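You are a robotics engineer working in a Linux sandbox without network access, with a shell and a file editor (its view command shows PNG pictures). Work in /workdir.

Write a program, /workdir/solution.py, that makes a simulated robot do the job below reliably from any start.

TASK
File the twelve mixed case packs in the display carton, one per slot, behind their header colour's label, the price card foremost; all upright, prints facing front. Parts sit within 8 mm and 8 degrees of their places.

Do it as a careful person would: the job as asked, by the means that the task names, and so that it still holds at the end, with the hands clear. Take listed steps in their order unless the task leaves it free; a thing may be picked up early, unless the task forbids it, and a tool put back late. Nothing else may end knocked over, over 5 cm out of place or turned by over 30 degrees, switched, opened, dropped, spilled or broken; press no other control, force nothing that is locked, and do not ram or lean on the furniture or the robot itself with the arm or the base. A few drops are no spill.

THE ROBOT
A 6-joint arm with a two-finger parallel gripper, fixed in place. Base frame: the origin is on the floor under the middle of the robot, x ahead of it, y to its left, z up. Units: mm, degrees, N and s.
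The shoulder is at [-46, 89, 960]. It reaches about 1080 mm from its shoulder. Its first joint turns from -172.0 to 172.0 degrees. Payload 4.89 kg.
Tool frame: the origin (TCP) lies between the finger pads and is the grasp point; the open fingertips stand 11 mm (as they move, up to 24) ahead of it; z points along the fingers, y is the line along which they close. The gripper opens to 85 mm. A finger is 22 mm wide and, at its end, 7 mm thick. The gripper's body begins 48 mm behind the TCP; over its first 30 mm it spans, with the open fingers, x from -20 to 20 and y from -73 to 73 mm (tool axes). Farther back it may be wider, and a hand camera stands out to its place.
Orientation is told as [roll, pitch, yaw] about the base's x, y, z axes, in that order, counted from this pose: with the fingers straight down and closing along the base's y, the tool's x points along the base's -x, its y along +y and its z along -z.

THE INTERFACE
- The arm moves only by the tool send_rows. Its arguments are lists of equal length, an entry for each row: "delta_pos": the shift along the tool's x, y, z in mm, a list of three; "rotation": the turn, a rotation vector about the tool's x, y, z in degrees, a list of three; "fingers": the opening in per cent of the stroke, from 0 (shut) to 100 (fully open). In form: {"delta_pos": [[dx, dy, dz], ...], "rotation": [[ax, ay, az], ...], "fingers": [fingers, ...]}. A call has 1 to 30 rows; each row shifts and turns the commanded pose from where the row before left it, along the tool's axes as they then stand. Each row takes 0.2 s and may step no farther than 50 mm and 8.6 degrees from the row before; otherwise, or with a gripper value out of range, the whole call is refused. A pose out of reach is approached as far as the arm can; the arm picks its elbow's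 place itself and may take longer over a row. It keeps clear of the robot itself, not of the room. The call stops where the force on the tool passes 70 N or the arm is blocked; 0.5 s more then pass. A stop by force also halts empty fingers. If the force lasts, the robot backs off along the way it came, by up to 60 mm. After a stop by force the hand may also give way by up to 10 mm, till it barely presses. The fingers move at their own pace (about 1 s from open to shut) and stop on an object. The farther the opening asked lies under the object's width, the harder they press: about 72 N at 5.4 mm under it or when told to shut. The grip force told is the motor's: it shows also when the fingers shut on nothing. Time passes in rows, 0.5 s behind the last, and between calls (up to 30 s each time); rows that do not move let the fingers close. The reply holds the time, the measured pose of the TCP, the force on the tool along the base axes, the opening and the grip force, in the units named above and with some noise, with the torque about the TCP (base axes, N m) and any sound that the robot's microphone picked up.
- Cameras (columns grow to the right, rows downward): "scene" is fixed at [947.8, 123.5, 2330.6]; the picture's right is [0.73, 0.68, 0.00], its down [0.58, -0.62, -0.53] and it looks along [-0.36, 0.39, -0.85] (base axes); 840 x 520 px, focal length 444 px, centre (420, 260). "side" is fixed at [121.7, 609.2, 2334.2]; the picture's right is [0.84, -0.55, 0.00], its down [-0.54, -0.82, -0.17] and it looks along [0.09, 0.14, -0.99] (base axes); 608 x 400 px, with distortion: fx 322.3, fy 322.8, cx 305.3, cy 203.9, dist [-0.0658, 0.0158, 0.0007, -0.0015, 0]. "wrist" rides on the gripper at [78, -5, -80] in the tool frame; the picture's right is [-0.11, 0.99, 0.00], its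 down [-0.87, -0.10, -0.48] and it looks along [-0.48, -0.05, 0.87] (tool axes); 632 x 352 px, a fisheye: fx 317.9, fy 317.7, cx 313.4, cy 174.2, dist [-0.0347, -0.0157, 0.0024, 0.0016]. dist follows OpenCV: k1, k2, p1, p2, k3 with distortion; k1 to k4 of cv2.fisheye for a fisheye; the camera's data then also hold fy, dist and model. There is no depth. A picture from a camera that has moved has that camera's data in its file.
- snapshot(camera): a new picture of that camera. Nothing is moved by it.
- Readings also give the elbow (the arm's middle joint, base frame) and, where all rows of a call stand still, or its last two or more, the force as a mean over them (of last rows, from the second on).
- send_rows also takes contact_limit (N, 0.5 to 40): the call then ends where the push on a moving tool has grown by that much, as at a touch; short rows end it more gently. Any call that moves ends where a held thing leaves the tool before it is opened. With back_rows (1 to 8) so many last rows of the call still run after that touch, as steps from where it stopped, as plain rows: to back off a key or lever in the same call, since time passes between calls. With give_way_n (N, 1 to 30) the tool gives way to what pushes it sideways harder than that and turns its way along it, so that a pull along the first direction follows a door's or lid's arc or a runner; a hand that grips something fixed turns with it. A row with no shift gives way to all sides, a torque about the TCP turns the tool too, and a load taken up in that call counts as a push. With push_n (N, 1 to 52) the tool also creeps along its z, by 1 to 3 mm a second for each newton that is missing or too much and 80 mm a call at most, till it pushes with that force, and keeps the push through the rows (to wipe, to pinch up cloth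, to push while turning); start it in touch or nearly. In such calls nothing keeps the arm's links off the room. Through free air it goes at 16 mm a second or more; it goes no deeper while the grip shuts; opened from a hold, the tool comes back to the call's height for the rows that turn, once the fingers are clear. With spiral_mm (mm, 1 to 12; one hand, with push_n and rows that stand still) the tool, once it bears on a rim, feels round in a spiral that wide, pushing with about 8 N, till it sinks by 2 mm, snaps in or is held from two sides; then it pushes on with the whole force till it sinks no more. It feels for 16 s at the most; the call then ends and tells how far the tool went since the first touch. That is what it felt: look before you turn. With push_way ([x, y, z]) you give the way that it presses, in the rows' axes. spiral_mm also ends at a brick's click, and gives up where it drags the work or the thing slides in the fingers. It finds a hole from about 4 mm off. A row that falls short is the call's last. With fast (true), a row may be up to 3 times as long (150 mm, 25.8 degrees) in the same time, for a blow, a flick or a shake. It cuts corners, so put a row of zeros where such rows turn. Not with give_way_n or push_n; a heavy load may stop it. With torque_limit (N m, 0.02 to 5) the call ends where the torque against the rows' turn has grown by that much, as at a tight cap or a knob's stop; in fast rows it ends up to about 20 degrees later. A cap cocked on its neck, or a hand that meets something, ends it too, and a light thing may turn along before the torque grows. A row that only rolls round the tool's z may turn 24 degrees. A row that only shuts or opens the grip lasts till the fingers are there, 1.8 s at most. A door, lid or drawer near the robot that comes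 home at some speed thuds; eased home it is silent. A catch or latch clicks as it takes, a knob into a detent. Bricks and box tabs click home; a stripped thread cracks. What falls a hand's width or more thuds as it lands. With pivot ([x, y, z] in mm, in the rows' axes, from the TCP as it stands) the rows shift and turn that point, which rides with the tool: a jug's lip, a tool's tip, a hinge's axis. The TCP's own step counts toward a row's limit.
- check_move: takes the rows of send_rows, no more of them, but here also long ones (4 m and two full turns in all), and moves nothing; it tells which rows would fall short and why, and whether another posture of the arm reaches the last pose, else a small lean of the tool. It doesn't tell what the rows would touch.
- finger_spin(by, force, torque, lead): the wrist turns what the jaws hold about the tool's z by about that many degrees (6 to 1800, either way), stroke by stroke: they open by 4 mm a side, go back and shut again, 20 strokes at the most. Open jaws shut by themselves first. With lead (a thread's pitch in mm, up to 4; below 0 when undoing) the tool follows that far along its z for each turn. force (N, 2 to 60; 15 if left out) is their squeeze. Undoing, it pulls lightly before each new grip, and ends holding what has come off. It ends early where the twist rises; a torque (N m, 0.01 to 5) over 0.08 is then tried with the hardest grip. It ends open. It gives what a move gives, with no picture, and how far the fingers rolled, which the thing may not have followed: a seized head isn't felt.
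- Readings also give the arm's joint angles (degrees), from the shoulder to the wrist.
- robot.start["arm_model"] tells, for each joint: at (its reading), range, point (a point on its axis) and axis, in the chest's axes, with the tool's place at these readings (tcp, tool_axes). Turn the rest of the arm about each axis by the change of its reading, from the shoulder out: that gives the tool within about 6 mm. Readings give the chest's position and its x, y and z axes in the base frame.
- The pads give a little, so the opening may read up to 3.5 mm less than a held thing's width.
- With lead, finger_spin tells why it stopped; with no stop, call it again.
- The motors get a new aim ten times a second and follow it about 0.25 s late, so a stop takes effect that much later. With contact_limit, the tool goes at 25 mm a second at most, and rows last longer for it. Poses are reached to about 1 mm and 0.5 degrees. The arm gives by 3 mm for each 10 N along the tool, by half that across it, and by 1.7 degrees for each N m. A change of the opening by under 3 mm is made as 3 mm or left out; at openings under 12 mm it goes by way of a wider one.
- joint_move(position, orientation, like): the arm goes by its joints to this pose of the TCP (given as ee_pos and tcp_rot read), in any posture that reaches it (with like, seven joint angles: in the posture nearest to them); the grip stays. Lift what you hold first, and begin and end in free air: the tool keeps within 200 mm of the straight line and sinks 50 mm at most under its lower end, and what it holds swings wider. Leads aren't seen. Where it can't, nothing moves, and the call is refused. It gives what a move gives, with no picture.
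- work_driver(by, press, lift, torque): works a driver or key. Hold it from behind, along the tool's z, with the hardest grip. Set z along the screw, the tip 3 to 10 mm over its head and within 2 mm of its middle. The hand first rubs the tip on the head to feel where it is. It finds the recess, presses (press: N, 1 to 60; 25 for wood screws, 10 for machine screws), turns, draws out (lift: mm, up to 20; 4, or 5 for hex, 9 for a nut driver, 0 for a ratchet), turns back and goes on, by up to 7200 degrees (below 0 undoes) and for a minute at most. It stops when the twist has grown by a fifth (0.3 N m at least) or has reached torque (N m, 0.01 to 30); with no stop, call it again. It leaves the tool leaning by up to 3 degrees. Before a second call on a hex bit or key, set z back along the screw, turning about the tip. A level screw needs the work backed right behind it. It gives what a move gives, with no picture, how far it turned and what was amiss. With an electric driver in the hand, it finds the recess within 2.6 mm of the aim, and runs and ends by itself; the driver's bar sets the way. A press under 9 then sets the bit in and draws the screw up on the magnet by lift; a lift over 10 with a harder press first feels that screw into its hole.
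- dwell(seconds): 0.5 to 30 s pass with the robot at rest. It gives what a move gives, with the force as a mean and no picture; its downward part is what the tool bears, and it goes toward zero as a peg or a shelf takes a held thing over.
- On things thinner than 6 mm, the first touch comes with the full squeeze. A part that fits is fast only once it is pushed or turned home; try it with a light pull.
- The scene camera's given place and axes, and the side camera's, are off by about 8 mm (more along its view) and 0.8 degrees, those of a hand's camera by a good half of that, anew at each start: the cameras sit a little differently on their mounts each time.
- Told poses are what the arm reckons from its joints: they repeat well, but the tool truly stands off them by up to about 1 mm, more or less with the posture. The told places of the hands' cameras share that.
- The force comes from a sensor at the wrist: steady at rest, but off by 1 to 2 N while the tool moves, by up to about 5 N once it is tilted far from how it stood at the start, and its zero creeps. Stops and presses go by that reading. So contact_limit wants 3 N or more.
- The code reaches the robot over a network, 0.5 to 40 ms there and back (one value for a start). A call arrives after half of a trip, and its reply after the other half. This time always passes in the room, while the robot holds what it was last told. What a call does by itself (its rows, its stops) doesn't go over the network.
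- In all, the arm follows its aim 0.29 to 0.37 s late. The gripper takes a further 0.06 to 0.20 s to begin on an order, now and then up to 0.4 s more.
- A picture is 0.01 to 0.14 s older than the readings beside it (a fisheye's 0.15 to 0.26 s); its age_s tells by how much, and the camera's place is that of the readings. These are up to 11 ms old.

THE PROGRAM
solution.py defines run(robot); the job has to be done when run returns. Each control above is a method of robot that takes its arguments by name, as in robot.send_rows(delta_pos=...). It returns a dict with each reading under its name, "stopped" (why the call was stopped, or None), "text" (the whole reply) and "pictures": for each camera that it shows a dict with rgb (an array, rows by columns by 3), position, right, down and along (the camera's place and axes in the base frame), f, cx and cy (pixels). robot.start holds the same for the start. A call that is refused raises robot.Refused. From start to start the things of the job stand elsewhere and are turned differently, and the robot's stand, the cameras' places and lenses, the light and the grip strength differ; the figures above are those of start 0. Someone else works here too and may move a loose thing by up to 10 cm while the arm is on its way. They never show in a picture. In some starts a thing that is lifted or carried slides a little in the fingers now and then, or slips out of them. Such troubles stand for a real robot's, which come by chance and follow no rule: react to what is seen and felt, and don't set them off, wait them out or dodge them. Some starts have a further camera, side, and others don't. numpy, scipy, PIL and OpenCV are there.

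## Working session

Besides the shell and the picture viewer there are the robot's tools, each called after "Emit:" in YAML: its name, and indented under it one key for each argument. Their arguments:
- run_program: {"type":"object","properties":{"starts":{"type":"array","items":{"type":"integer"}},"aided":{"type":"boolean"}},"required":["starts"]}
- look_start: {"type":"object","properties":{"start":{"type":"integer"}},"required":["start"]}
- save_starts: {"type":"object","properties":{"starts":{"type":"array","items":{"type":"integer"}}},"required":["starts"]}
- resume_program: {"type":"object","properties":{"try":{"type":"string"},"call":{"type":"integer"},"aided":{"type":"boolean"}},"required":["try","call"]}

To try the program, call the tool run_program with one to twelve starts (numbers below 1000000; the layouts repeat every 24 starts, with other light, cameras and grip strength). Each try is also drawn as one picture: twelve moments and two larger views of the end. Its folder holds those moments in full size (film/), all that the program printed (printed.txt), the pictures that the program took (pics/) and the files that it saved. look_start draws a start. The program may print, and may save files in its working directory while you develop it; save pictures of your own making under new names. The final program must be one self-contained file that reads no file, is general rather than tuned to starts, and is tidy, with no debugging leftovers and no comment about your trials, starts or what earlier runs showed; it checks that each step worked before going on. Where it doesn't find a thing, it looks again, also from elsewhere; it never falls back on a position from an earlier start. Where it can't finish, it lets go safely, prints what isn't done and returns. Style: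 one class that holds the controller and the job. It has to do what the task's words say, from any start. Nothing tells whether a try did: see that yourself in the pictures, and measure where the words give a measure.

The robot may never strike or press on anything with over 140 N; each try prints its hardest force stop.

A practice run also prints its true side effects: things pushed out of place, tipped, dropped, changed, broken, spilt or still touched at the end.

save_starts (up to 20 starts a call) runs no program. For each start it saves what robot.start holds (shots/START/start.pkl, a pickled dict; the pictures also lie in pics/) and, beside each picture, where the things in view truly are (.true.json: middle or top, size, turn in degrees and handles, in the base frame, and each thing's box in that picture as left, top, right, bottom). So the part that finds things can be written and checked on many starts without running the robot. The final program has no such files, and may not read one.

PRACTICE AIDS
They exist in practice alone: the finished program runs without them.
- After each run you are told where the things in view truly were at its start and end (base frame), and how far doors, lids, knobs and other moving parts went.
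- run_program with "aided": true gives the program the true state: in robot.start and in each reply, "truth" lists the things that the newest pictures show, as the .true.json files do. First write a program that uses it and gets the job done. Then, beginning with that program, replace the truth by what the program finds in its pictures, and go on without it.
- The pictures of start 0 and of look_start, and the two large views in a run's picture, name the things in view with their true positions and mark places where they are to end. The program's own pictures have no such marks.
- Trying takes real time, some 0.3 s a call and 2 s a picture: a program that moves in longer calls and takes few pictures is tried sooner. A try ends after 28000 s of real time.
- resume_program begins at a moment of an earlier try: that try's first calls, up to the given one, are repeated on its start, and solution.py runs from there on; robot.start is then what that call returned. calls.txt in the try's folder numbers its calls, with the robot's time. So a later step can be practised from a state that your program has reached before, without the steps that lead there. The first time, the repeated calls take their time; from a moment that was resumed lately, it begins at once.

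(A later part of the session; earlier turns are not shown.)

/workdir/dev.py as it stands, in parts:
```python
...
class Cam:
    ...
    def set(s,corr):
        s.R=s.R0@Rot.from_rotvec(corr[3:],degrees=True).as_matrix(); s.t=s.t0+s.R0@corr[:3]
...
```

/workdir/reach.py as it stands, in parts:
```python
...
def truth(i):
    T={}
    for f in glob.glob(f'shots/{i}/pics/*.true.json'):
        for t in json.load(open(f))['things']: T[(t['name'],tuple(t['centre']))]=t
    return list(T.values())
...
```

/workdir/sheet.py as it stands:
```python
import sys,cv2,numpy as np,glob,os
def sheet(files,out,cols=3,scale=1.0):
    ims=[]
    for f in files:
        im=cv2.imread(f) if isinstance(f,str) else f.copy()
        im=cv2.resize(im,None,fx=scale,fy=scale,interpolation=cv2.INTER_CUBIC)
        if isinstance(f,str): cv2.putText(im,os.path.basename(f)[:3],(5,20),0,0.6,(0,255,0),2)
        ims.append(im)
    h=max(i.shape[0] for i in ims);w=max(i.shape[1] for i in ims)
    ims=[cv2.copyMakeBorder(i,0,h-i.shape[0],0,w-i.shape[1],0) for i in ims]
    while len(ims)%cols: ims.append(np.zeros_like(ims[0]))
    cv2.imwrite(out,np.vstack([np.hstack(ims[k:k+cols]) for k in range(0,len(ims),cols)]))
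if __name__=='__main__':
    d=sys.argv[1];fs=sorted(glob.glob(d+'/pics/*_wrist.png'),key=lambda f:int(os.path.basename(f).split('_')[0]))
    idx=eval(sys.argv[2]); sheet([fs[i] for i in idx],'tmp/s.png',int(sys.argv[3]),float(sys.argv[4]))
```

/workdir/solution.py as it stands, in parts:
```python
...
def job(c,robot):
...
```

```bash
cd /workdir && mkdir -p src && cat > src/a_head.py <<'E'
"""Files twelve case packs and the price card in the display carton.

The cartons are loose, so the hand camera measures them anew before every grasp and every
insertion, by fitting a model of their edges to the picture. A carton's frame has its origin
on the counter under its middle, x to the right as seen from its front, and y to its back.
Lengths of the goods are nominal: they are multiplied by the scale that the survey measures.
A tool pose is [x, y, z, yaw, lean, tilt]: lean is across the pads, tilt is along them.
"""
from types import SimpleNamespace

import cv2
import numpy as np
from scipy.optimize import least_squares
from scipy.spatial.transform import Rotation

UP = np.array([0.0, 0.0, 1.0])
FINGERS_DOWN = np.diag([-1.0, 1.0, -1.0])
STROKE = 85.0
REACH_MARGIN = 10.0

FLOOR, RIB_TOP, WALL_TOP, POCKET_TOP = 5.0, 53.0, 57.0, 32.0
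PACK = np.array([101.5, 12.0, 234.0])
CARD = np.array([199.0, 3.0, 90.0])
PACK_GRIP, CARD_GRIP = 221.0, 90.0
HEADER = (198.0, 226.0)
COLUMNS = (-108.0, 0.0, 108.0)
ROWS = (55.5, 23.5, -8.5, -40.5)
CARD_ROW = -66.0
DELIVERY_SLOTS = (-85.0, -51.0, -17.0, 17.0, 51.0, 85.0)
DELIVERY_ROW, POCKET_ROW = 17.5, -66.3
HUES = {"yellow": 55.0, "teal": 188.0, "pink": 318.0}


def frame(yaw):
    """Rows: the x, y and z axes of an upright frame turned by yaw."""
    c, s = np.cos(np.radians(yaw)), np.sin(np.radians(yaw))
    return np.array([[c, s, 0.0], [-s, c, 0.0], [0.0, 0.0, 1.0]])


def wrap(angle):
    return (angle + 180.0) % 360.0 - 180.0


def tool_axes(pose):
    """Columns: the tool's axes in the base frame."""
    turn = Rotation.from_euler("ZXY", [pose[3], pose[4], -pose[5]], degrees=True)
    return turn.as_matrix() @ FINGERS_DOWN


def lattice(xs, ys, zs):
    return np.stack(np.meshgrid(xs, ys, zs, indexing="ij"), -1).reshape(-1, 3).astype(float)


def edge_points(strips):
    """Samples the edges of cardboard strips, given as (axis across, from, to, height, spans).

    Returns the points and, for each, the direction towards the strip's bright top.
    """
    points, inward = [], []
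    for axis, low, high, z, spans in strips:
        for offset, sign in ((low, 1.0), (high, -1.0)):
            for start, end in spans if offset is not None else ():
                count = max(1, round((end - start) / (7.0 if axis else 4.0)))
                for along in start + (np.arange(count) + 0.5) * (end - start) / count:
                    points.append([along, offset, z] if axis else [offset, along, z])
                    inward.append(sign * np.eye(3)[axis])
    return np.array(points), np.array(inward)


def display_edges():
    bays = [(x - 45.0, x + 45.0) for x in COLUMNS]
    gaps = [(y - 6.0, y + 6.0) for y in ROWS]
    card_gap = [(CARD_ROW - 1.0, CARD_ROW + 1.0)]
    strips = [(0, x - 1.6, x + 1.6, WALL_TOP, [(-72, 72)]) for x in (-162.5, 162.5)]
    strips += [(1, y - 1.6, y + 1.6, WALL_TOP, [(-156, 156)]) for y in (-78.6, 77.6)]
    strips += [(0, x - 1.6, x + 1.6, RIB_TOP + 2.0, gaps) for x in (-54.0, 54.0)]
    strips += [(1, y + 9.6, y + 22.4, RIB_TOP, bays) for y in ROWS[1:]]
    strips += [(1, -61.0, -50.0, RIB_TOP, bays), (1, 65.1, None, RIB_TOP, bays),
               (1, None, -70.9, RIB_TOP, [(-92, 92)]),
               (0, None, -101.2, RIB_TOP, card_gap), (0, 101.2, None, RIB_TOP, card_gap)]
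    return edge_points(strips)


def delivery_edges():
    strips = [(0, x - 1.6, x + 1.6, WALL_TOP, [(-33, 67)]) for x in (-108.0, 108.0)]
    strips += [(1, y - 1.6, y + 1.6, WALL_TOP, [(-105, 105)]) for y in (-36.9, 71.9)]
    strips += [(0, x + 9.4, x + 24.6, RIB_TOP, [(-33, 63)]) for x in DELIVERY_SLOTS[:-1]]
    strips += [(0, x - 4.6, x + 4.6, RIB_TOP, [(-33, 63)]) for x in (-99.0, 99.0)]
    strips += [(1, y - 1.7, y + 1.7, POCKET_TOP, [(-100, 100)]) for y in (-71.7, -60.9)]
    return edge_points(strips)


class Filer:
    """The arm's controller and the filing job."""

    def __init__(self, robot):
        self.robot = robot
        self.reading = robot.start
        self.pose = np.zeros(6)
        self.note(robot.start)
        self.opening = STROKE
        self.arm = self.arm_lengths(robot.start)
        picture = robot.start["pictures"]["wrist"]
        axes = tool_axes(self.pose)
        self.eye = (picture["position"] - self.pose[:3]) @ axes
        self.squint = np.degrees(np.arcsin(-(picture["along"] @ axes)[0]))
        self.mount_error = np.zeros(6)
        self.scale = 1.0
        self.display = None
        self.deliveries = []
        self.held = None

E
cat > src/b_arm.py <<'E'
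    # ---------------------------------------------------------------- the arm

    @staticmethod
    def arm_lengths(start):
        model = start["arm_model"]
        point, axis = np.array(model["point"]), np.array(model["axis"])

        def link(a, b):
            return np.linalg.norm(np.cross(point[b] - point[a], axis[1]))

        hand = (np.array(model["tcp"]) - point[5]) @ axis[6]
        return SimpleNamespace(
            root=point[0] + start["chest position"], length=link(1, 3) + link(3, 4),
            offset=(point[5] - point[0]) @ axis[1], wrist=(point[5] - point[6]) @ axis[5],
            hand=hand)

    def reaches(self, pose):
        fingers = tool_axes(pose)[:, 2]
        wrist = pose[:3] - self.arm.hand * fingers - self.arm.root
        swing = np.arctan2(wrist[1], wrist[0]) - np.arcsin(self.arm.offset / np.hypot(*wrist[:2]))
        normal = np.array([-np.sin(swing), np.cos(swing), 0.0])
        back = np.cross(normal, fingers)
        end = wrist + self.arm.wrist * back / np.linalg.norm(back) - self.arm.offset * normal
        return np.linalg.norm(end) <= self.arm.length - REACH_MARGIN

    def note(self, reading):
        """Takes over a reply's pose; the yaw stays continuous, which keeps the wrist unwound."""
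        self.reading = reading
        turn = Rotation.from_euler("xyz", reading["tcp_rot"], degrees=True)
        yaw, lean, tilt = turn.as_euler("ZXY", degrees=True)
        yaw = self.pose[3] + wrap(yaw - self.pose[3])
        self.pose = np.array([*reading["ee_pos"], yaw, lean, -tilt])

    def move(self, *poses, step=40.0, settle=3, **limits):
        """Goes through the poses in straight lines. False if the move was stopped."""
        shifts, turns, here = [], [], self.pose
        for goal in poses:
            way = goal - here
            count = int(max(np.linalg.norm(way[:3]) / step, np.abs(way[3:]).sum() / 8.0)) + 1
            for _ in range(count):
                axes, here = tool_axes(here), here + way / count
                shifts.append((way[:3] @ axes / count).tolist())
                turn = Rotation.from_matrix(axes.T @ tool_axes(here))
                turns.append(turn.as_rotvec(degrees=True).tolist())
        shifts += [[0.0] * 3] * settle
        turns += [[0.0] * 3] * settle
        for first in range(0, len(shifts), 30):
            rows = slice(first, first + 30)
            self.note(self.robot.send_rows(
                delta_pos=shifts[rows], rotation=turns[rows],
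                fingers=[100.0 * self.opening / STROKE] * len(shifts[rows]), **limits))
            if self.reading["stopped"]:
                return False
        return True

    def shifted(self, shift, pose=None):
        return (self.pose if pose is None else pose) + np.r_[shift, 0.0, 0.0, 0.0]

    def trim(self, pose, point=(0.0, 0.0, 0.0)):
        """Corrects what a move left over, for a point given in the tool frame."""
        goal = pose[:3] + tool_axes(pose) @ point
        for _ in range(3):
            miss = goal - self.pose[:3] - tool_axes(self.pose) @ point
            if np.abs(pose - self.pose)[3:].max() > 0.35:
                self.move(pose, settle=2)
            elif np.hypot(*miss[:2]) > 0.45:
                self.move(self.shifted(miss), settle=2)
            else:
                break

    def set_fingers(self, opening):
        self.opening = opening
        self.move(settle=2)

    def clear_height(self):
        """The TCP's height at which the empty hand passes over standing packs."""
        return self.display.place[2] + (FLOOR + PACK[2]) * self.scale + 42.0

    def rise(self):
        goal = self.shifted(UP * (self.clear_height() - self.pose[2]))
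        if goal[2] > self.pose[2] + 5.0:
            self.move(goal, step=30.0, settle=0)

    def viewpoint(self, eye, target, yaw):
        """A reachable pose over the packs, with the camera near eye and facing the target."""
        eye = np.array(eye, float)
        while True:
            sight = frame(yaw) @ (target - eye)
            tilt = np.degrees(np.arctan2(sight[0], -sight[2])) - self.squint
            pose = np.array([0.0, 0.0, 0.0, yaw, 0.0, np.clip(tilt, -25.0, 30.0)])
            pose[:3] = eye - tool_axes(pose) @ self.eye
            pose[2] = max(pose[2], self.clear_height())
            if self.reaches(pose):
                return pose
            eye[:2] *= 0.99

E
cat > src/c_cam.py <<'E'
    # ---------------------------------------------------------------- pictures

    @staticmethod
    def develop(picture):
        """A picture with its colour cast taken out, and its camera's data."""
        rgb = picture["rgb"].astype(np.float32) + 1.0
        sample = rgb[::3, ::3].reshape(-1, 3)
        sample = sample[(sample.min(1) > 70) & (sample.max(1) < 245)]
        gain = np.ones(3, np.float32)
        for limit in (1.4, 1.2):
            grey = sample[(sample * gain).max(1) < limit * (sample * gain).min(1)]
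            if len(grey) > 200:
                gain = np.median(grey.mean(1, keepdims=True) / grey, axis=0)
        rgb = cv2.GaussianBlur(rgb * gain, (0, 0), 0.5)
        axes = Rotation.from_matrix(np.array([picture[k] for k in ("right", "down", "along")]).T)
        return SimpleNamespace(
            rgb=rgb, position=np.array(picture["position"], float), axes=axes.as_matrix(),
            focal=np.array([picture["f"], picture.get("fy", picture["f"])]),
            centre=np.array([picture["cx"], picture["cy"]]),
            fisheye=picture.get("model") == "fisheye", dist=picture.get("dist", np.zeros(5)))

    def look(self, pose=None, camera="wrist"):
        if pose is not None and not self.move(pose):
            raise RuntimeError("the arm was stopped on its way to a viewpoint")
        return self.develop(self.robot.snapshot(camera=camera)["pictures"][camera])

    def camera(self, view):
        """The camera's place and axes, corrected for its mount."""
        turn = cv2.Rodrigues(np.radians(self.mount_error[3:]))[0]
        return view.position + view.axes @ self.mount_error[:3], view.axes @ turn

    def project(self, view, points):
        position, axes = self.camera(view)
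        ray = (points - position) @ axes
        off_axis = np.hypot(ray[..., 0], ray[..., 1]) + 1e-9
        angle = np.minimum(np.arctan2(off_axis, ray[..., 2]), 1.3)
        k = view.dist
        if view.fisheye:
            radius = angle * np.polyval([k[3], k[2], k[1], k[0], 1.0], angle ** 2)
        else:
            radius = np.tan(angle) * np.polyval([k[4], k[1], k[0], 1.0], np.tan(angle) ** 2)
        return ray[..., :2] * (radius / off_axis)[..., None] * view.focal + view.centre

    @staticmethod
    def sample(image, pixels, method=cv2.INTER_LINEAR):
        grid = pixels.reshape(len(pixels), -1, 2).astype(np.float32)
        return cv2.remap(image, grid, None, method).reshape(pixels.shape[:-1] + image.shape[2:])

    @staticmethod
    def in_picture(view, pixels):
        size = np.array(view.rgb.shape[1::-1])
        inside = (pixels > 4).all(-1) & (pixels < size - 5).all(-1)
        if view.fisheye:
            inside &= np.linalg.norm((pixels - view.centre) / view.focal, axis=-1) < 1.0
        return inside

    @staticmethod
    def hsv(rgb):
        flat = cv2.cvtColor(np.maximum(rgb, 0.0).reshape(-1, 1, 3), cv2.COLOR_RGB2HSV)
        return np.moveaxis(flat.reshape(rgb.shape), -1, 0)

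    def is_cardboard(self, rgb):
        hue, saturation, value = self.hsv(rgb)
        return (np.abs(hue - 36.0) < 14.0) & (saturation > 0.13) & (saturation < 0.72) & (value > 25)

    def has_colour(self, rgb, colour):
        hue, saturation, value = self.hsv(rgb)
        spread, least = (9.0, 0.6) if colour == "yellow" else (17.0, 0.5)
        return (np.abs(wrap(hue - HUES[colour])) < spread) & (saturation > least) & (value > 60)

E
cat > src/d_carton.py <<'E'
    # ---------------------------------------------------------------- cartons

    @staticmethod
    def new_carton(name, edges, place, pack_slots, card_row):
        """A carton at place [x, y, z, yaw], with its slots; the last one is the card's."""
        carton = SimpleNamespace(name=name, edges=edges, place=np.array(place, float))
        layout = [(x, y, turn, PACK) for x, y, turn in pack_slots] + [(0.0, card_row, 0.0, CARD)]
        carton.slots = [SimpleNamespace(carton=carton, x=x, y=y, turn=turn, size=size,
                                        full=False, colour=None) for x, y, turn, size in layout]
        return carton

    def on_carton(self, carton, points):
        return carton.place[:3] + self.scale * np.asarray(points, float) @ frame(carton.place[3])

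    @staticmethod
    def slot_yaw(slot):
        return slot.carton.place[3] + slot.turn

    def in_slot(self, slot, points=(0.0, 0.0, 0.0)):
        """Places points of a thing (along, across, up from the middle of its foot) in a slot."""
        foot = self.on_carton(slot.carton, [slot.x, slot.y, FLOOR])
        return foot + self.scale * np.asarray(points, float) @ frame(self.slot_yaw(slot))

    def standing(self):
        return [s for carton in [self.display, *self.deliveries] for s in carton.slots if s.full]

    def visible(self, view, points, ignore=None):
        """Which points are in the picture and hidden neither by goods nor by the fingers."""
        boxes = [(self.in_slot(slot, UP * slot.size[2] / 2), frame(self.slot_yaw(slot)),
                  self.scale * slot.size / 2 + [0.0, 0.015 * slot.size[2], 0.0])
                 for slot in self.standing() if slot is not ignore]
        boxes += view.hand
        eye = self.camera(view)[0]
        seen = self.in_picture(view, self.project(view, points))
        for middle, axes, half in boxes:
            start, way = (points - middle) @ axes.T, (eye - points) @ axes.T + 1e-9
            near, far = (-half - start) / way, (half - start) / way
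            enter, leave = np.minimum(near, far).max(1), np.maximum(near, far).min(1)
            seen &= np.maximum(enter, 0.0) >= np.minimum(leave, 1.0)
        return seen

    def hand_boxes(self):
        """The fingers and what they hold, each as (middle, axes, half size)."""
        axes, gap = tool_axes(self.pose).T, self.reading["grip_width"] / 2
        tip = 24.0 - 13.0 * (2 * gap / STROKE) ** 2
        boxes = [(self.pose[:3] + np.array([0.0, side * (gap + half[1]), tip - back]) @ axes, axes,
                  np.array(half)) for side in (-1, 1)
                 for back, half in ((19.0, [12.0, 6.0, 20.0]), (65.0, [20.0, 20.0, 33.0]))]
        if self.held is not None:
            half = self.scale * self.held.size / 2
            own = self.held.axes @ axes
            boxes.append((self.pose[:3] + self.held.foot @ axes + half[2] * own[2], own, half))
        return boxes

    def match_edges(self, view, carton, width):
        """Finds the carton's edges within width pixels of where its place puts them."""
        points, inward = carton.edges
        seen = self.visible(view, self.on_carton(carton, points))
        if seen.sum() < 20:
            return None
        points, inward = points[seen], inward[seen]
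        pixels, ahead, inside = (self.project(view, self.on_carton(carton, points + shift))
                                 for shift in (0.0, np.cross(UP, inward), inward))
        along = (ahead - pixels) / np.linalg.norm(ahead - pixels, axis=1, keepdims=True)
        normal = along[:, ::-1] * [-1.0, 1.0]
        normal *= np.sign((normal * (inside - pixels)).sum(1, keepdims=True))
        offsets = np.arange(-width - 1.0, width + 1.01, 0.25)
        line = pixels[:, None] + offsets[:, None] * normal[:, None]
        profile = sum(self.sample(view.rgb, line + k * along[:, None], cv2.INTER_CUBIC)
                      for k in (-1.0, 0.0, 1.0)) / 3.0
        light = profile @ [0.35, 0.6, 0.05]
        slope = light[:, 4:] - light[:, :-4]
        before, peak, after = slope[:, :-2], slope[:, 1:-1], slope[:, 2:]
        merit = peak * (peak > before) * (peak >= after) * self.is_cardboard(profile[:, 6:])
        merit *= np.exp(-0.5 * (offsets[3:-3] / width) ** 2)
        best = np.arange(len(points)), merit.argmax(1)
        bend = np.minimum((before - 2 * peak + after)[best], -1e-6)
        shift = offsets[3:-3][best[1]] + 0.125 * (before - after)[best] / bend
        found = merit[best] > 6.0
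        return SimpleNamespace(view=view, carton=carton, points=points[found], normal=normal[found],
                               pixels=(pixels + shift[:, None] * normal)[found],
                               found=found, crosswise=inward[:, 0] != 0)

    def misfit(self, match):
        pixels = self.project(match.view, self.on_carton(match.carton, match.points))
        return ((pixels - match.pixels) * match.normal).sum(1)

    def fit_carton(self, view, carton, free=(0, 1, 3)):
        """Pulls the carton's place onto the picture. Returns the share of edges that agree."""
        free = list(free)
        for width in (4.0, 2.5, 1.5):
            match = self.match_edges(view, carton, width)
            if match is None:
                return 0.0
            start = carton.place[free]

            def residuals(change):
                carton.place[free] = start + change
                return np.r_[self.misfit(match), 0.05 * change]

            residuals(least_squares(residuals, np.zeros(len(free)), loss="cauchy",
                                    f_scale=width / 4.0, max_nfev=15).x)
        agree = np.zeros(len(match.found))
        agree[match.found] = np.abs(self.misfit(match)) < 0.7
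        shares = [agree[kind].sum() / (kind.sum() + 4.0)
                  for kind in (match.crosswise, ~match.crosswise)]
        return float(np.sqrt(shares[0] * shares[1]))

    def search_carton(self, view, carton, radius, turn, heights=(0.0,)):
        """Tries all places around the present one and keeps the one that fits best."""
        cell, origin = 2.5, carton.place.copy()
        points, inward = carton.edges
        seen = self.visible(view, self.on_carton(carton, points))
        chosen = np.flatnonzero(seen if seen.sum() > 60 and len(heights) == 1 else seen | True)
        chosen = chosen[::1 + len(chosen) // 200]
        points, inward = points[chosen], inward[chosen]
        across = np.abs(inward).argmax(1)
        weights = 1.0 / (np.bincount(across, minlength=2)[across] + 20.0)
        levels = np.where(points[:, 2] > POCKET_TOP, (RIB_TOP + WALL_TOP) / 2, POCKET_TOP)
        cells = np.round(points[:, :2] / cell).astype(int)
        border, half = np.abs(cells).max(0) + 1, int(radius / cell)
        xs, ys = (cell * np.arange(-half - b, half + b + 1) for b in border)
        bright = np.sqrt(view.rgb[..., 0]) * self.is_cardboard(view.rgb)
        guesses = []
        for height in heights:
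            for yaw in np.arange(-turn, turn + 1.0, 2.5):
                carton.place = origin + [0.0, 0.0, height, yaw]
                slopes = {}
                for level in set(levels):
                    plane = lattice(xs, ys, level).reshape(len(xs), len(ys), 3)
                    top = self.sample(bright, self.project(view, self.on_carton(carton, plane)))
                    slopes[level] = np.tanh(np.gradient(cv2.GaussianBlur(top, (0, 0), 0.7)))
                score = np.zeros((2 * half + 1,) * 2, np.float32)
                for (i, j), level, axis, weight in zip(cells + border, levels, across,
                                                       weights * inward.sum(1)):
                    score += float(weight) * slopes[level][axis, i:i + len(score), j:j + len(score)]
                for _ in range(3):
                    i, j = np.unravel_index(score.argmax(), score.shape)
                    middle = self.on_carton(carton, [cell * (i - half), cell * (j - half), 0.0])
                    guesses.append((score[i, j], np.r_[middle, carton.place[3]]))
                    score[max(i - 2, 0):i + 3, max(j - 2, 0):j + 3] = -np.inf
        best, best_place = 0.0, origin
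        for _, carton.place in sorted(guesses, key=lambda guess: -guess[0])[:10]:
            quality = self.fit_carton(view, carton, (0, 1, 3) if len(heights) == 1 else range(4))
            if quality > best:
                best, best_place = quality, carton.place
        carton.place = best_place if best >= GOOD_FIT else origin
        return best

    def locate(self, view, carton):
        """Updates the carton's place from a picture. False if it isn't seen well enough."""
        before = carton.place.copy()
        quality = self.fit_carton(view, carton)
        if quality >= SURE_FIT and np.abs(carton.place - before).max() < 3.0:
            return True
        fitted, carton.place = carton.place, before
        if quality >= max(self.search_carton(view, carton, 130.0, 35.0), GOOD_FIT):
            carton.place = fitted
        return carton.place is not before and not np.array_equal(carton.place, before)

E
cat > src/e_survey.py <<'E'
    # ---------------------------------------------------------------- survey

    def likely_bearing(self):
        """The direction, within reach, in which the fixed cameras see all header colours."""
        bearings = np.arange(-180.0, 180.0)
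        rays = np.array([frame(bearing)[0] for bearing in bearings])
        ring = rays[:, None] * np.arange(400.0, 1050.0, 4.0)[:, None] + UP * self.arm.root[2]
        counts = np.zeros((len(HUES), len(bearings)))
        for name, picture in self.robot.start["pictures"].items():
            view = self.develop(picture)
            rgb = self.sample(view.rgb, self.project(view, ring))
            counts += [self.has_colour(rgb, colour).sum(1) * (name != "wrist") for colour in HUES]
        window = np.exp(-0.5 * (wrap(bearings[:, None] - bearings) / 35.0) ** 2)
        return bearings[(counts @ window).prod(0).argmax()]

    def find_display(self):
        """Looks down from high above, in the likeliest direction first."""
        height = max(self.pose[2], self.arm.root[2] + 200.0)
        self.move(self.shifted(UP * (height - self.pose[2])), settle=0)
        first = self.likely_bearing()
        for swing, radius in ((0, 580), (-25, 580), (25, 580), (0, 680), (-55, 520), (55, 520)):
            bearing = np.clip(first + swing, -150.0, 150.0)
            outward = frame(bearing)[0]
            start = np.degrees(np.arctan2(self.pose[1], self.pose[0]))
            arc = [np.r_[radius * frame(b)[0] + UP * height, b, 0.0, 24.0 - self.squint]
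                   for b in np.linspace(start, bearing, 2 + int(abs(bearing - start) / 30.0))[1:]]
            self.move(*arc)
            place = np.r_[(radius + 160.0) * outward + UP * (height - 410.0), bearing - 90.0]
            self.display = self.new_carton("display carton", display_edges(), place,
                                           [(x, y, 0.0) for y in ROWS for x in COLUMNS], CARD_ROW)
            heights = np.arange(-75.0, 76.0, 25.0)
            if self.search_carton(self.look(), self.display, 280.0, 45.0, heights) >= GOOD_FIT:
                return
        raise RuntimeError("the display carton was not found")

    def view_of(self, carton, eye, target, turn=0.0):
        """Looks at a carton; eye and target are in its frame, turn counts from straight on."""
        return self.look(self.viewpoint(self.on_carton(carton, eye), self.on_carton(carton, target),
                                        carton.place[3] + 90.0 + turn))

    def calibrate(self):
        """Finds the camera's mounting error, the counter's height and the scale of the goods."""
        display, views, matches = self.display, [], []
        for eye, turn in (([0, -40, 340], 0), ([-130, -30, 350], -90), ([-170, -190, 320], -40),
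                          ([130, -30, 350], 90), ([170, -190, 320], 40), ([0, -290, 310], 0)):
            view = self.view_of(display, eye, [0.0, 10.0, WALL_TOP], turn)
            if self.search_carton(view, display, 60.0, 5.0, (-20.0, 0.0, 20.0)) >= GOOD_FIT:
                views.append(view)
                matches.append(self.match_edges(view, display, 1.5))
        if len(views) < 5:
            return None
        for width in (2.0, 1.5, 1.5):
            start = np.r_[self.mount_error, display.place, 100.0 * self.scale]

            def residuals(change):
                values = start + change
                self.mount_error, display.place = values[:6], values[6:10]
                self.scale = values[10] / 100.0
                prior = self.mount_error / [5.0, 5.0, 10.0, 0.5, 0.5, 0.5]
                return np.concatenate([prior] + [self.misfit(match) for match in matches])

            residuals(least_squares(residuals, np.zeros(11), loss="soft_l1", f_scale=0.3).x)
            worst = max(np.median(np.abs(self.misfit(match))) for match in matches)
            if worst > 0.8:
                return None
            matches = [self.match_edges(view, display, width) for view in views]
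        return views

    def colour_shares(self, views, points, ignore=None):
        """For each header colour, the share of the visible points that show it."""
        rgb = np.concatenate([self.sample(view.rgb, self.project(view, points))
                              [self.visible(view, points, ignore)] for view in views])
        return {c: self.has_colour(rgb, c).mean() if len(rgb) else 0.0 for c in HUES}

    def read_labels(self, views):
        """Gives each column the colour of the label on the display's front."""
        for x in COLUMNS:
            label = lattice(x + np.arange(-40.0, 41.0, 4.0), -80.0, np.arange(12.0, 46.0, 3.0))
            shares = self.colour_shares(views[-1:], self.on_carton(self.display, label))
            for slot in self.display.slots[:-1]:
                if slot.x == x:
                    slot.colour = max(shares, key=shares.get)
        return {slot.colour for slot in self.display.slots[:-1]} == set(HUES)

    def find_carton(self, carton):
        """Looks for a carton from in front, and again from either side and from farther off."""
        for x, y, z in ((0, -130, 370), (-90, -170, 370), (90, -170, 370), (0, -250, 430)):
            view = self.view_of(carton, [x, y, z], [x, 0.0, WALL_TOP])
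            if self.search_carton(view, carton, 170.0, 40.0) >= GOOD_FIT:
                return view
        raise RuntimeError(f"the {carton.name} was not found")

    def survey(self):
        for _ in range(3):
            self.mount_error, self.scale = np.zeros(6), 1.0
            self.find_display()
            views = self.calibrate()
            if views and self.read_labels(views):
                break
        else:
            raise RuntimeError("the display carton could not be measured")
        for side in (-1.0, 1.0):
            place = np.r_[self.on_carton(self.display, [310.0 * side, 0, 0]), self.display.place[3]]
            slots = [(side * x, DELIVERY_ROW, 90.0) for x in DELIVERY_SLOTS]
            carton = self.new_carton("delivery carton", delivery_edges(), place, slots, POCKET_ROW)
            for slot in carton.slots[:-1]:
                slot.full = True
            self.deliveries.append(carton)
            self.find_carton(carton)
            view = self.view_of(carton, [0, -230, 330], [0.0, 0.0, 100.0])
            self.locate(view, carton)

E
cat > src/z_end.py <<'E'

def run(robot):
    Filer(robot).run()
E
sed -i 's/^REACH_MARGIN = 10.0/REACH_MARGIN = 10.0\nGOOD_FIT, SURE_FIT = 0.45, 0.6/' src/a_head.py
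python3 - <<'E'
s=open('/workdir/src/c_cam.py').read()
s=s.replace('''        return self.develop(self.robot.snapshot(camera=camera)["pictures"][camera])
''','''        view = self.develop(self.robot.snapshot(camera=camera)["pictures"][camera])
        view.hand = self.hand_boxes()
        return view
''')
open('/workdir/src/c_cam.py','w').write(s)
E
cat > src/f_job.py <<'E'
    def run(self):
        self.survey()

E
cat > debug.py <<'E'

# ======== development wrapper ========
import pickle, sys, copy, time as _time, traceback
np.set_printoptions(precision=2, suppress=True, linewidth=200)
class Dbg(Filer):
    def __init__(s, robot):
        s.log=open('log.txt','w'); s.recs=[]; s.truth=robot.start.get('truth',[]); s.ncall=0; s.flags=[]
        class P:
            def __getattr__(_, n):
                f=getattr(robot,n)
                if n in('start','Refused'): return f
                def g(**k):
                    r=f(**k); s.ncall+=1; s.hook(n,k,r); return r
                return g
        super().__init__(P())
    def say(s,*a): print(*a,file=s.log,flush=True)
    def where(s):
        return '>'.join(f.name for f in traceback.extract_stack()[:-1] if hasattr(Filer,f.name) and f.name not in('run','move','look','view_of'))
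    def hook(s,n,k,r):
        if 'truth' in r: s.truth=r['truth']
        if n=='snapshot':
            st={a:b for a,b in s.__dict__.items() if a in('pose','mount_error','scale','display','deliveries','held','opening')}
            st=copy.deepcopy(st,{id(getattr(s.held,'view',s)):None}); st['reading']={a:b for a,b in s.reading.items() if a not in('pictures','truth')}
            s.recs.append(dict(tag=s.where(),pictures=r['pictures'],truth=r.get('truth'),state=st,call=s.ncall))
            s.say(f'#{s.ncall} pic {len(s.recs)-1}',s.where())
            if s.held is not None and s.truth:
                R=tool_axes(s.pose); h=s.held; mid=h.foot+h.axes[2]*h.size[2]*s.scale/2
                T=[t for t in s.truth if ('topped case' if h.size[2]>100 else 'price') in t['name']]
                if T:
                    t=min(T,key=lambda t:np.linalg.norm(t['centre']-s.pose[:3]-R@mid))
                    e=h.axes@((t['centre']-s.pose[:3])@R-mid)
                    s.say('   held err',e.round(1),'tilt',t['tilt'],'yaw',round(wrap(t['yaw']-s.pose[3])))
                    if np.abs(e).max()>3: s.flags.append(f'held#{s.ncall}')
        elif 'ee_pos' in r:
            known=('time','mean force','ee_pos','tcp_rot','wrist_force','ft_torque','grip_width','grasp_force','joint angles','elbow','chest position','chest axes',"joints allow a turn about the tool's z of")
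            ex=[l[:70 if 'as much' in l else 200] for l in r['text'].split('\n') if l.split(':')[0] not in known]
            if any('as much' not in l and 'so far' not in l for l in ex): s.flags.append(f'text#{s.ncall}')
            s.say(f'  #{s.ncall} mv',s.where().split('>')[-1],r['time'],r['ee_pos'],r['tcp_rot'],r['wrist_force'],r['grip_width'],ex or '')
    def cerr(s,c):
        T=[t for t in s.truth if t['name']==c.name and np.hypot(*(t['centre']-c.place[:3])[:2])<250]
        if not T: return ''
        t=T[0]; return 'err',np.r_[frame(c.place[3])@(c.place[:3]-[*t['centre'][:2],t['foot_top_z'][0]]),c.place[3]-t['yaw']].round(1)
    def fit_carton(s,v,c,*a):
        q=super().fit_carton(v,c,*a); s.qs=getattr(s,'qs',[])+[round(q,2)]; return q
    def search_carton(s,v,c,*a,**k):
        t=_time.time(); n=len(getattr(s,'qs',[])); q=super().search_carton(v,c,*a,**k); s.say('   search',c.name,round(q,2),c.place,*s.cerr(c),s.qs[n:],round(_time.time()-t,1),'s'); return q
    def locate(s,v,c,*a,**k):
        s.qs=[]; b=c.place.copy(); ok=super().locate(v,c,*a,**k); s.say('   locate',c.name,ok,s.qs[:1],'moved',(c.place-b).round(1),*s.cerr(c))
        if not ok or np.abs(c.place-b).max()>6: s.flags.append(f'locate#{s.ncall}')
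        return ok
    def calibrate(s):
        r=super().calibrate(); s.say('CAL',bool(r),s.mount_error,s.scale,s.display.place,*s.cerr(s.display),[t['size'] for t in s.truth if 'display' in t['name']],[round(float(np.median(abs(s.misfit(s.match_edges(v,s.display,1.5))))),2) for v in r or []]); return r
    def colour_shares(s,*a,**k):
        r=super().colour_shares(*a,**k); s.say('   shares',s.where().split('>')[-3:-2],{a:round(float(b),2) for a,b in r.items()}); return r
def _trace(name):
    def f(s,*a,**k):
        r=getattr(Filer,name)(s,*a,**k); s.say('   ->',name,[(x.x,x.y,x.colour) for x in a if hasattr(x,'full')],r if not isinstance(r,SimpleNamespace) else 'obj'); return r
    setattr(Dbg,name,f)
for _n in TRACE:
    if hasattr(Filer,_n): _trace(_n)
def verdict(d):
    d.truth=sum((d.robot.snapshot(camera=c).get('truth') or [] for c in ('scene',)),[])
    if not d.truth or d.display is None: return ''
    D=d.display.place; bad=[]; used=set(); worst=0
    for t in d.truth:
        if 'topped case' in t['name'] or 'price' in t['name']:
            S=[s for s in d.display.slots if (s.colour or 'price') in t['name']]
            s=min(S,key=lambda s:np.linalg.norm(d.in_slot(s,UP*s.size[2]/2)-t['centre']))
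            e=np.linalg.norm(d.in_slot(s,UP*s.size[2]/2)-t['centre'])
            if e>7 or abs(wrap(t['yaw']-D[3]))>6 or t['tilt']>6 or id(s) in used: bad.append((t['name'][:5],round(e),round(wrap(t['yaw']-D[3])),t['tilt']))
            else: used.add(id(s)); worst=max(worst,e)
    return f'VERDICT {"OK" if len(used)==13 else "BAD"} {len(used)} worst {worst:.1f} {bad[:4]}'
def run(robot):
    d=Dbg(robot); v=''
    try:
        d.run(); v=verdict(d)
    except Exception:
        v=traceback.format_exc()[-700:]
    d.say(v,d.flags); print(v,d.flags[:12])
    pickle.dump(dict(start=robot.start,recs=d.recs),open('recs.pkl','wb'))
E
cat > build.sh <<'E'
#!/bin/bash
cd /workdir; cat src/*.py > core.py
if [ "$1" = final ]; then cp core.py solution.py; else (cat core.py; echo "TRACE=$(cat trace.txt)"; cat debug.py) > solution.py; fi
python3 -c "import solution"
E
echo "['likely_bearing']" > trace.txt; chmod +x build.sh; ./build.sh
cat > off.py <<'E'
import pickle,copy,numpy as np,cv2,glob,sys
from types import SimpleNamespace
from core import *
from sheet import sheet
np.set_printoptions(precision=2, suppress=True, linewidth=200)
def load(run):
    D=pickle.load(open(run+'/recs.pkl','rb')); return D['start'],D['recs']
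def at(start,rec):
    f=Filer(SimpleNamespace(start=start)); f.__dict__.update(copy.deepcopy(rec['state']))
    cam=list(rec['pictures'])[0]
    f.robot.snapshot=lambda camera:rec
    return f,f.look(camera=cam)
def bgr(v): return np.clip(v.rgb[...,::-1],0,255).astype(np.uint8).copy()
def overlay(f,v,k=2):
    im=cv2.resize(bgr(v),None,fx=k,fy=k,interpolation=cv2.INTER_CUBIC)
    for c in [f.display,*f.deliveries]:
        P=f.on_carton(c,c.edges[0]);P=P[f.visible(v,P)];m=f.match_edges(v,c,1.5)
        if m is None: continue
        ok=np.zeros(len(P),bool);ok[m.found]=abs(f.misfit(m))<.7
        for p,o in zip(f.project(v,P),ok): cv2.circle(im,tuple(((p+.5)*k).astype(int)),1,(0,255,0) if o else (0,0,255),-1)
    return im[::-1,::-1].copy()
E
python3 - <<'E'
from off import *
from reach import truth
for i in range(24):
    s=pickle.load(open(f'shots/{i}/start.pkl','rb'));f=Filer(SimpleNamespace(start=s))
    m=np.mean([t['centre'] for t in truth(i) if 'topped' in t['name']],0)
    b=f.likely_bearing(); del s['pictures']['side']
    print(i,round(np.degrees(np.arctan2(m[1],m[0]))),b,f.likely_bearing(),end=' | ')
print(f.arm,f.eye,f.squint)
E
```

```text
0 48 47.0 66.0 | 1 50 50.0 45.0 | 2 44 32.0 25.0 | 3 51 48.0 53.0 | 4 33 33.0 40.0 | 5 51 47.0 34.0 | 6 45 48.0 61.0 | 7 39 40.0 55.0 | 8 45 42.0 46.0 | 9 43 52.0 93.0 | 10 30 34.0 39.0 | 11 42 49.0 20.0 | 12 41 43.0 53.0 | 13 44 39.0 32.0 | 14 51 76.0 78.0 | 15 53 61.0 55.0 | 16 40 36.0 43.0 | 17 45 51.0 68.0 | 18 48 64.0 61.0 | 19 33 26.0 40.0 | 20 42 50.0 65.0 | 21 48 41.0 62.0 | 22 47 61.0 50.0 | 23 38 35.0 38.0 | namespace(root=array([ 60.,   0., 960.]), length=np.float64(817.0448508002542), offset=np.float64(134.03964), wrist=np.float64(100.04847), hand=np.float64(242.06728999999999)) [ 74.59  -2.93 -76.8 ] 29.66258887500678
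```

```bash
cd /workdir && python3 - <<'E'
s=open('src/e_survey.py').read()
a=s.index('        counts = np.zeros((len(HUES)');b=s.index('    def find_display')
s=s[:a]+'''        votes = np.zeros(len(bearings))
        for name, picture in self.robot.start["pictures"].items():
            if name != "wrist":
                view = self.develop(picture)
                blur = 40.0 * view.focal[0] / np.linalg.norm(view.position - self.arm.root)
                mix = np.min([cv2.GaussianBlur(np.float32(self.has_colour(view.rgb, colour)),
                                               (0, 0), blur) for colour in HUES], axis=0)
                votes += self.sample(mix, self.project(view, ring)).sum(1)
        window = np.exp(-0.5 * (wrap(bearings[:, None] - bearings) / 40.0) ** 2)
        return bearings[(np.sqrt(votes) @ window).argmax()]

'''+s[b:]
s=s.replace('np.arange(400.0, 1050.0, 4.0)','np.arange(450.0, 980.0, 4.0)')
open('src/e_survey.py','w').write(s)
E
./build.sh; python3 - <<'E'
from off import *
from reach import truth
for i in range(24):
    s=pickle.load(open(f'shots/{i}/start.pkl','rb'));f=Filer(SimpleNamespace(start=s))
    m=np.mean([t['centre'] for t in truth(i) if 'topped' in t['name']],0);m=round(np.degrees(np.arctan2(m[1],m[0])))
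    b=f.likely_bearing(); del s['pictures']['side']
    print(i,b-m,f.likely_bearing()-m,end=' | ')
E
```

```text
0 6.0 19.0 | 1 2.0 -6.0 | 2 6.0 6.0 | 3 -6.0 -6.0 | 4 -1.0 7.0 | 5 0.0 -17.0 | 6 8.0 13.0 | 7 6.0 26.0 | 8 -16.0 -19.0 | 9 7.0 21.0 | 10 8.0 18.0 | 11 11.0 -22.0 | 12 -10.0 0.0 | 13 -4.0 -16.0 | 14 27.0 18.0 | 15 14.0 8.0 | 16 -15.0 -1.0 | 17 0.0 22.0 | 18 18.0 24.0 | 19 -16.0 13.0 | 20 6.0 25.0 | 21 -12.0 17.0 | 22 6.0 -3.0 | 23 3.0 9.0 | 
```

Emit:
run_program:
  starts: [17,18,4,23]
  aided: true

```text
start 17: the program ran to its end; ended at 44 s after 24 calls; force stops 0; side effects: none; picture: runs/007_start17/film.png
truly, at the start (base frame, mm): yellow-topped case pack middle [227.0, 805.0, 874.0], turned 40.0 degrees; teal-topped case pack middle [249.0, 778.0, 874.0], turned 40.0 degrees; pink-topped case pack middle [809.0, 239.0, 874.0], turned -136.0 degrees; pink-topped case pack middle [293.0, 725.0, 874.0], turned 40.0 degrees; yellow-topped case pack middle [688.0, 362.0, 874.0], turned 44.0 degrees; teal-topped case pack middle [717.0, 333.0, 874.0], turned -136.0 degrees; pink-topped case pack middle [765.0, 283.0, 874.0], turned 44.0 degrees; yellow-topped case pack middle [337.0, 672.0, 874.0], turned 40.0 degrees; teal-topped case pack middle [276.0, 746.0, 874.0], turned 40.0 degrees; yellow-topped case pack middle [737.0, 313.0, 874.0], turned 44.0 degrees; teal-topped case pack middle [785.0, 263.0, 874.0], turned -135.0 degrees; pink-topped case pack middle [315.0, 699.0, 874.0], turned -140.0 degrees; price card middle [690.0, 238.0, 800.0], turned -46.0 degrees; delivery carton middle [738.0, 285.0, 778.0], turned -45.0 degrees; display carton middle [515.0, 515.0, 778.0], turned -36.0 degrees
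truly, at the end (base frame, mm): yellow-topped case pack middle [227.0, 805.0, 874.0], turned 40.0 degrees; teal-topped case pack middle [249.0, 778.0, 874.0], turned 40.0 degrees; pink-topped case pack middle [809.0, 239.0, 874.0], turned -136.0 degrees; pink-topped case pack middle [293.0, 725.0, 874.0], turned 40.0 degrees; yellow-topped case pack middle [688.0, 362.0, 874.0], turned 44.0 degrees; teal-topped case pack middle [717.0, 333.0, 874.0], turned -136.0 degrees; pink-topped case pack middle [765.0, 283.0, 874.0], turned 44.0 degrees; yellow-topped case pack middle [337.0, 672.0, 874.0], turned 40.0 degrees; teal-topped case pack middle [276.0, 746.0, 874.0], turned 40.0 degrees; yellow-topped case pack middle [737.0, 313.0, 874.0], turned 44.0 degrees; teal-topped case pack middle [785.0, 263.0, 874.0], turned -135.0 degrees; pink-topped case pack middle [315.0, 699.0, 874.0], turned -140.0 degrees; price card middle [690.0, 238.0, 800.0], turned -46.0 degrees; delivery carton middle [738.0, 285.0, 778.0], turned -45.0 degrees; display carton middle [515.0, 515.0, 778.0], turned -36.0 degrees
VERDICT BAD 0 worst 0.0 [('yello', 294, 76, 2), ('teal-', 482, 76, 2), ('pink-', 399, -100, 2), ('pink-', 305, 76, 2)] []

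start 18: the program ran to its end; ended at 103 s after 44 calls; force stops 0; side effects: none; picture: runs/007_start18/film.png
truly, at the start (base frame, mm): yellow-topped case pack middle [275.0, 757.0, 859.0], turned 30.0 degrees; teal-topped case pack middle [291.0, 730.0, 859.0], turned 30.0 degrees; pink-topped case pack middle [243.0, 811.0, 859.0], turned 30.0 degrees; pink-topped case pack middle [310.0, 698.0, 859.0], turned 30.0 degrees; yellow-topped case pack middle [259.0, 784.0, 859.0], turned 30.0 degrees; teal-topped case pack middle [230.0, 834.0, 859.0], turned 30.0 degrees; pink-topped case pack middle [677.0, 387.0, 859.0], turned -132.0 degrees; yellow-topped case pack middle [771.0, 304.0, 859.0], turned -132.0 degrees; teal-topped case pack middle [724.0, 346.0, 859.0], turned -132.0 degrees; yellow-topped case pack middle [747.0, 325.0, 859.0], turned -132.0 degrees; teal-topped case pack middle [701.0, 366.0, 859.0], turned -132.0 degrees; pink-topped case pack middle [794.0, 283.0, 859.0], turned -132.0 degrees; price card middle [686.0, 275.0, 792.0], turned -42.0 degrees; display carton middle [503.0, 527.0, 772.0], turned -33.0 degrees; delivery carton middle [727.0, 321.0, 772.0], turned -42.0 degrees
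truly, at the end (base frame, mm): yellow-topped case pack middle [275.0, 757.0, 859.0], turned 30.0 degrees; teal-topped case pack middle [291.0, 730.0, 859.0], turned 30.0 degrees; pink-topped case pack middle [243.0, 811.0, 859.0], turned 30.0 degrees; pink-topped case pack middle [310.0, 698.0, 859.0], turned 30.0 degrees; yellow-topped case pack middle [259.0, 784.0, 859.0], turned 30.0 degrees; teal-topped case pack middle [230.0, 834.0, 859.0], turned 30.0 degrees; pink-topped case pack middle [677.0, 387.0, 859.0], turned -132.0 degrees; yellow-topped case pack middle [771.0, 304.0, 859.0], turned -132.0 degrees; teal-topped case pack middle [724.0, 346.0, 859.0], turned -132.0 degrees; yellow-topped case pack middle [747.0, 325.0, 859.0], turned -132.0 degrees; teal-topped case pack middle [701.0, 366.0, 859.0], turned -132.0 degrees; pink-topped case pack middle [794.0, 283.0, 859.0], turned -132.0 degrees; price card middle [686.0, 275.0, 792.0], turned -42.0 degrees
Traceback (most recent call last):
  File "solution.py", line 639, in run
    d.run(); v=verdict(d)
    ~~~~~^^
  File "solution.py", line 558, in run
    self.survey()
    ~~~~~~~~~~~^^
  File "solution.py", line 540, in survey
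    self.find_display()
    ~~~~~~~~~~~~~~~~~^^
  File "solution.py", line 478, in find_display
    raise RuntimeError("the display carton was not found")
RuntimeError: the display carton was not found
 []

start 4: the program ran to its end; ended at 42 s after 24 calls; force stops 0; side effects: none; picture: runs/007_start4/film.png
truly, at the start (base frame, mm): yellow-topped case pack middle [496.0, 770.0, 868.0], turned 39.0 degrees; teal-topped case pack middle [514.0, 748.0, 868.0], turned 39.0 degrees; pink-topped case pack middle [539.0, 717.0, 868.0], turned 39.0 degrees; pink-topped case pack middle [556.0, 695.0, 868.0], turned 39.0 degrees; yellow-topped case pack middle [578.0, 669.0, 868.0], turned 39.0 degrees; teal-topped case pack middle [599.0, 642.0, 868.0], turned 39.0 degrees; pink-topped case pack middle [826.0, 286.0, 868.0], turned -140.0 degrees; yellow-topped case pack middle [852.0, 255.0, 868.0], turned -140.0 degrees; teal-topped case pack middle [870.0, 234.0, 868.0], turned -140.0 degrees; yellow-topped case pack middle [917.0, 178.0, 868.0], turned 40.0 degrees; teal-topped case pack middle [935.0, 156.0, 868.0], turned -140.0 degrees; pink-topped case pack middle [896.0, 203.0, 868.0], turned 40.0 degrees; price card middle [818.0, 165.0, 795.0], turned -50.0 degrees
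truly, at the end (base frame, mm): yellow-topped case pack middle [496.0, 770.0, 868.0], turned 39.0 degrees; teal-topped case pack middle [514.0, 748.0, 868.0], turned 39.0 degrees; pink-topped case pack middle [539.0, 717.0, 868.0], turned 39.0 degrees; pink-topped case pack middle [556.0, 695.0, 868.0], turned 39.0 degrees; yellow-topped case pack middle [578.0, 669.0, 868.0], turned 39.0 degrees; teal-topped case pack middle [599.0, 642.0, 868.0], turned 39.0 degrees; pink-topped case pack middle [826.0, 286.0, 868.0], turned -140.0 degrees; yellow-topped case pack middle [852.0, 255.0, 868.0], turned -140.0 degrees; teal-topped case pack middle [870.0, 234.0, 868.0], turned -140.0 degrees; yellow-topped case pack middle [917.0, 178.0, 868.0], turned 40.0 degrees; teal-topped case pack middle [935.0, 156.0, 868.0], turned -140.0 degrees; pink-topped case pack middle [896.0, 203.0, 868.0], turned 40.0 degrees; price card middle [818.0, 165.0, 795.0], turned -50.0 degrees; delivery carton middle [869.0, 207.0, 774.0], turned -50.0 degrees; display carton middle [697.0, 446.0, 774.0], turned -51.0 degrees
VERDICT BAD 0 worst 0.0 [('yello', 270, 90, 2), ('teal-', 459, 90, 2), ('pink-', 310, 90, 2), ('pink-', 283, 90, 2)] []

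start 23: the program ran to its end; ended at 88 s after 45 calls; force stops 0; side effects: none; picture: runs/007_start23/film.png
truly, at the start (base frame, mm): yellow-topped case pack middle [392.0, 774.0, 860.0], turned 57.0 degrees; teal-topped case pack middle [364.0, 792.0, 860.0], turned 57.0 degrees; pink-topped case pack middle [420.0, 756.0, 860.0], turned 57.0 degrees; pink-topped case pack middle [853.0, 369.0, 860.0], turned -151.0 degrees; yellow-topped case pack middle [475.0, 720.0, 860.0], turned 57.0 degrees; teal-topped case pack middle [503.0, 702.0, 860.0], turned 57.0 degrees; pink-topped case pack middle [901.0, 282.0, 860.0], turned -151.0 degrees; yellow-topped case pack middle [917.0, 252.0, 860.0], turned -151.0 degrees; teal-topped case pack middle [885.0, 311.0, 860.0], turned -151.0 degrees; yellow-topped case pack middle [448.0, 738.0, 860.0], turned 57.0 degrees; teal-topped case pack middle [869.0, 339.0, 860.0], turned -151.0 degrees; pink-topped case pack middle [933.0, 224.0, 860.0], turned -151.0 degrees; price card middle [823.0, 254.0, 790.0], turned -61.0 degrees
truly, at the end (base frame, mm): yellow-topped case pack middle [392.0, 774.0, 860.0], turned 57.0 degrees; teal-topped case pack middle [364.0, 792.0, 860.0], turned 57.0 degrees; pink-topped case pack middle [420.0, 756.0, 860.0], turned 57.0 degrees; pink-topped case pack middle [853.0, 369.0, 860.0], turned -151.0 degrees; yellow-topped case pack middle [475.0, 720.0, 860.0], turned 57.0 degrees; teal-topped case pack middle [503.0, 702.0, 860.0], turned 57.0 degrees; pink-topped case pack middle [901.0, 282.0, 860.0], turned -151.0 degrees; yellow-topped case pack middle [917.0, 252.0, 860.0], turned -151.0 degrees; teal-topped case pack middle [885.0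, 311.0, 860.0], turned -151.0 degrees; yellow-topped case pack middle [448.0, 738.0, 860.0], turned 57.0 degrees; teal-topped case pack middle [869.0, 339.0, 860.0], turned -151.0 degrees; pink-topped case pack middle [933.0, 224.0, 860.0], turned -151.0 degrees; price card middle [823.0, 254.0, 790.0], turned -61.0 degrees; display carton middle [646.0, 492.0, 769.0], turned -42.0 degrees; delivery carton middle [879.0, 285.0, 769.0], turned -61.0 degrees
Traceback (most recent call last):
  File "solution.py", line 639, in run
    d.run(); v=verdict(d)
    ~~~~~^^
  File "solution.py", line 558, in run
    self.survey()
    ~~~~~~~~~~~^^
  File "solution.py", line 545, in survey
    raise RuntimeError("the display carton could not be measured")
RuntimeError: the display carton could not be measured
 []
```

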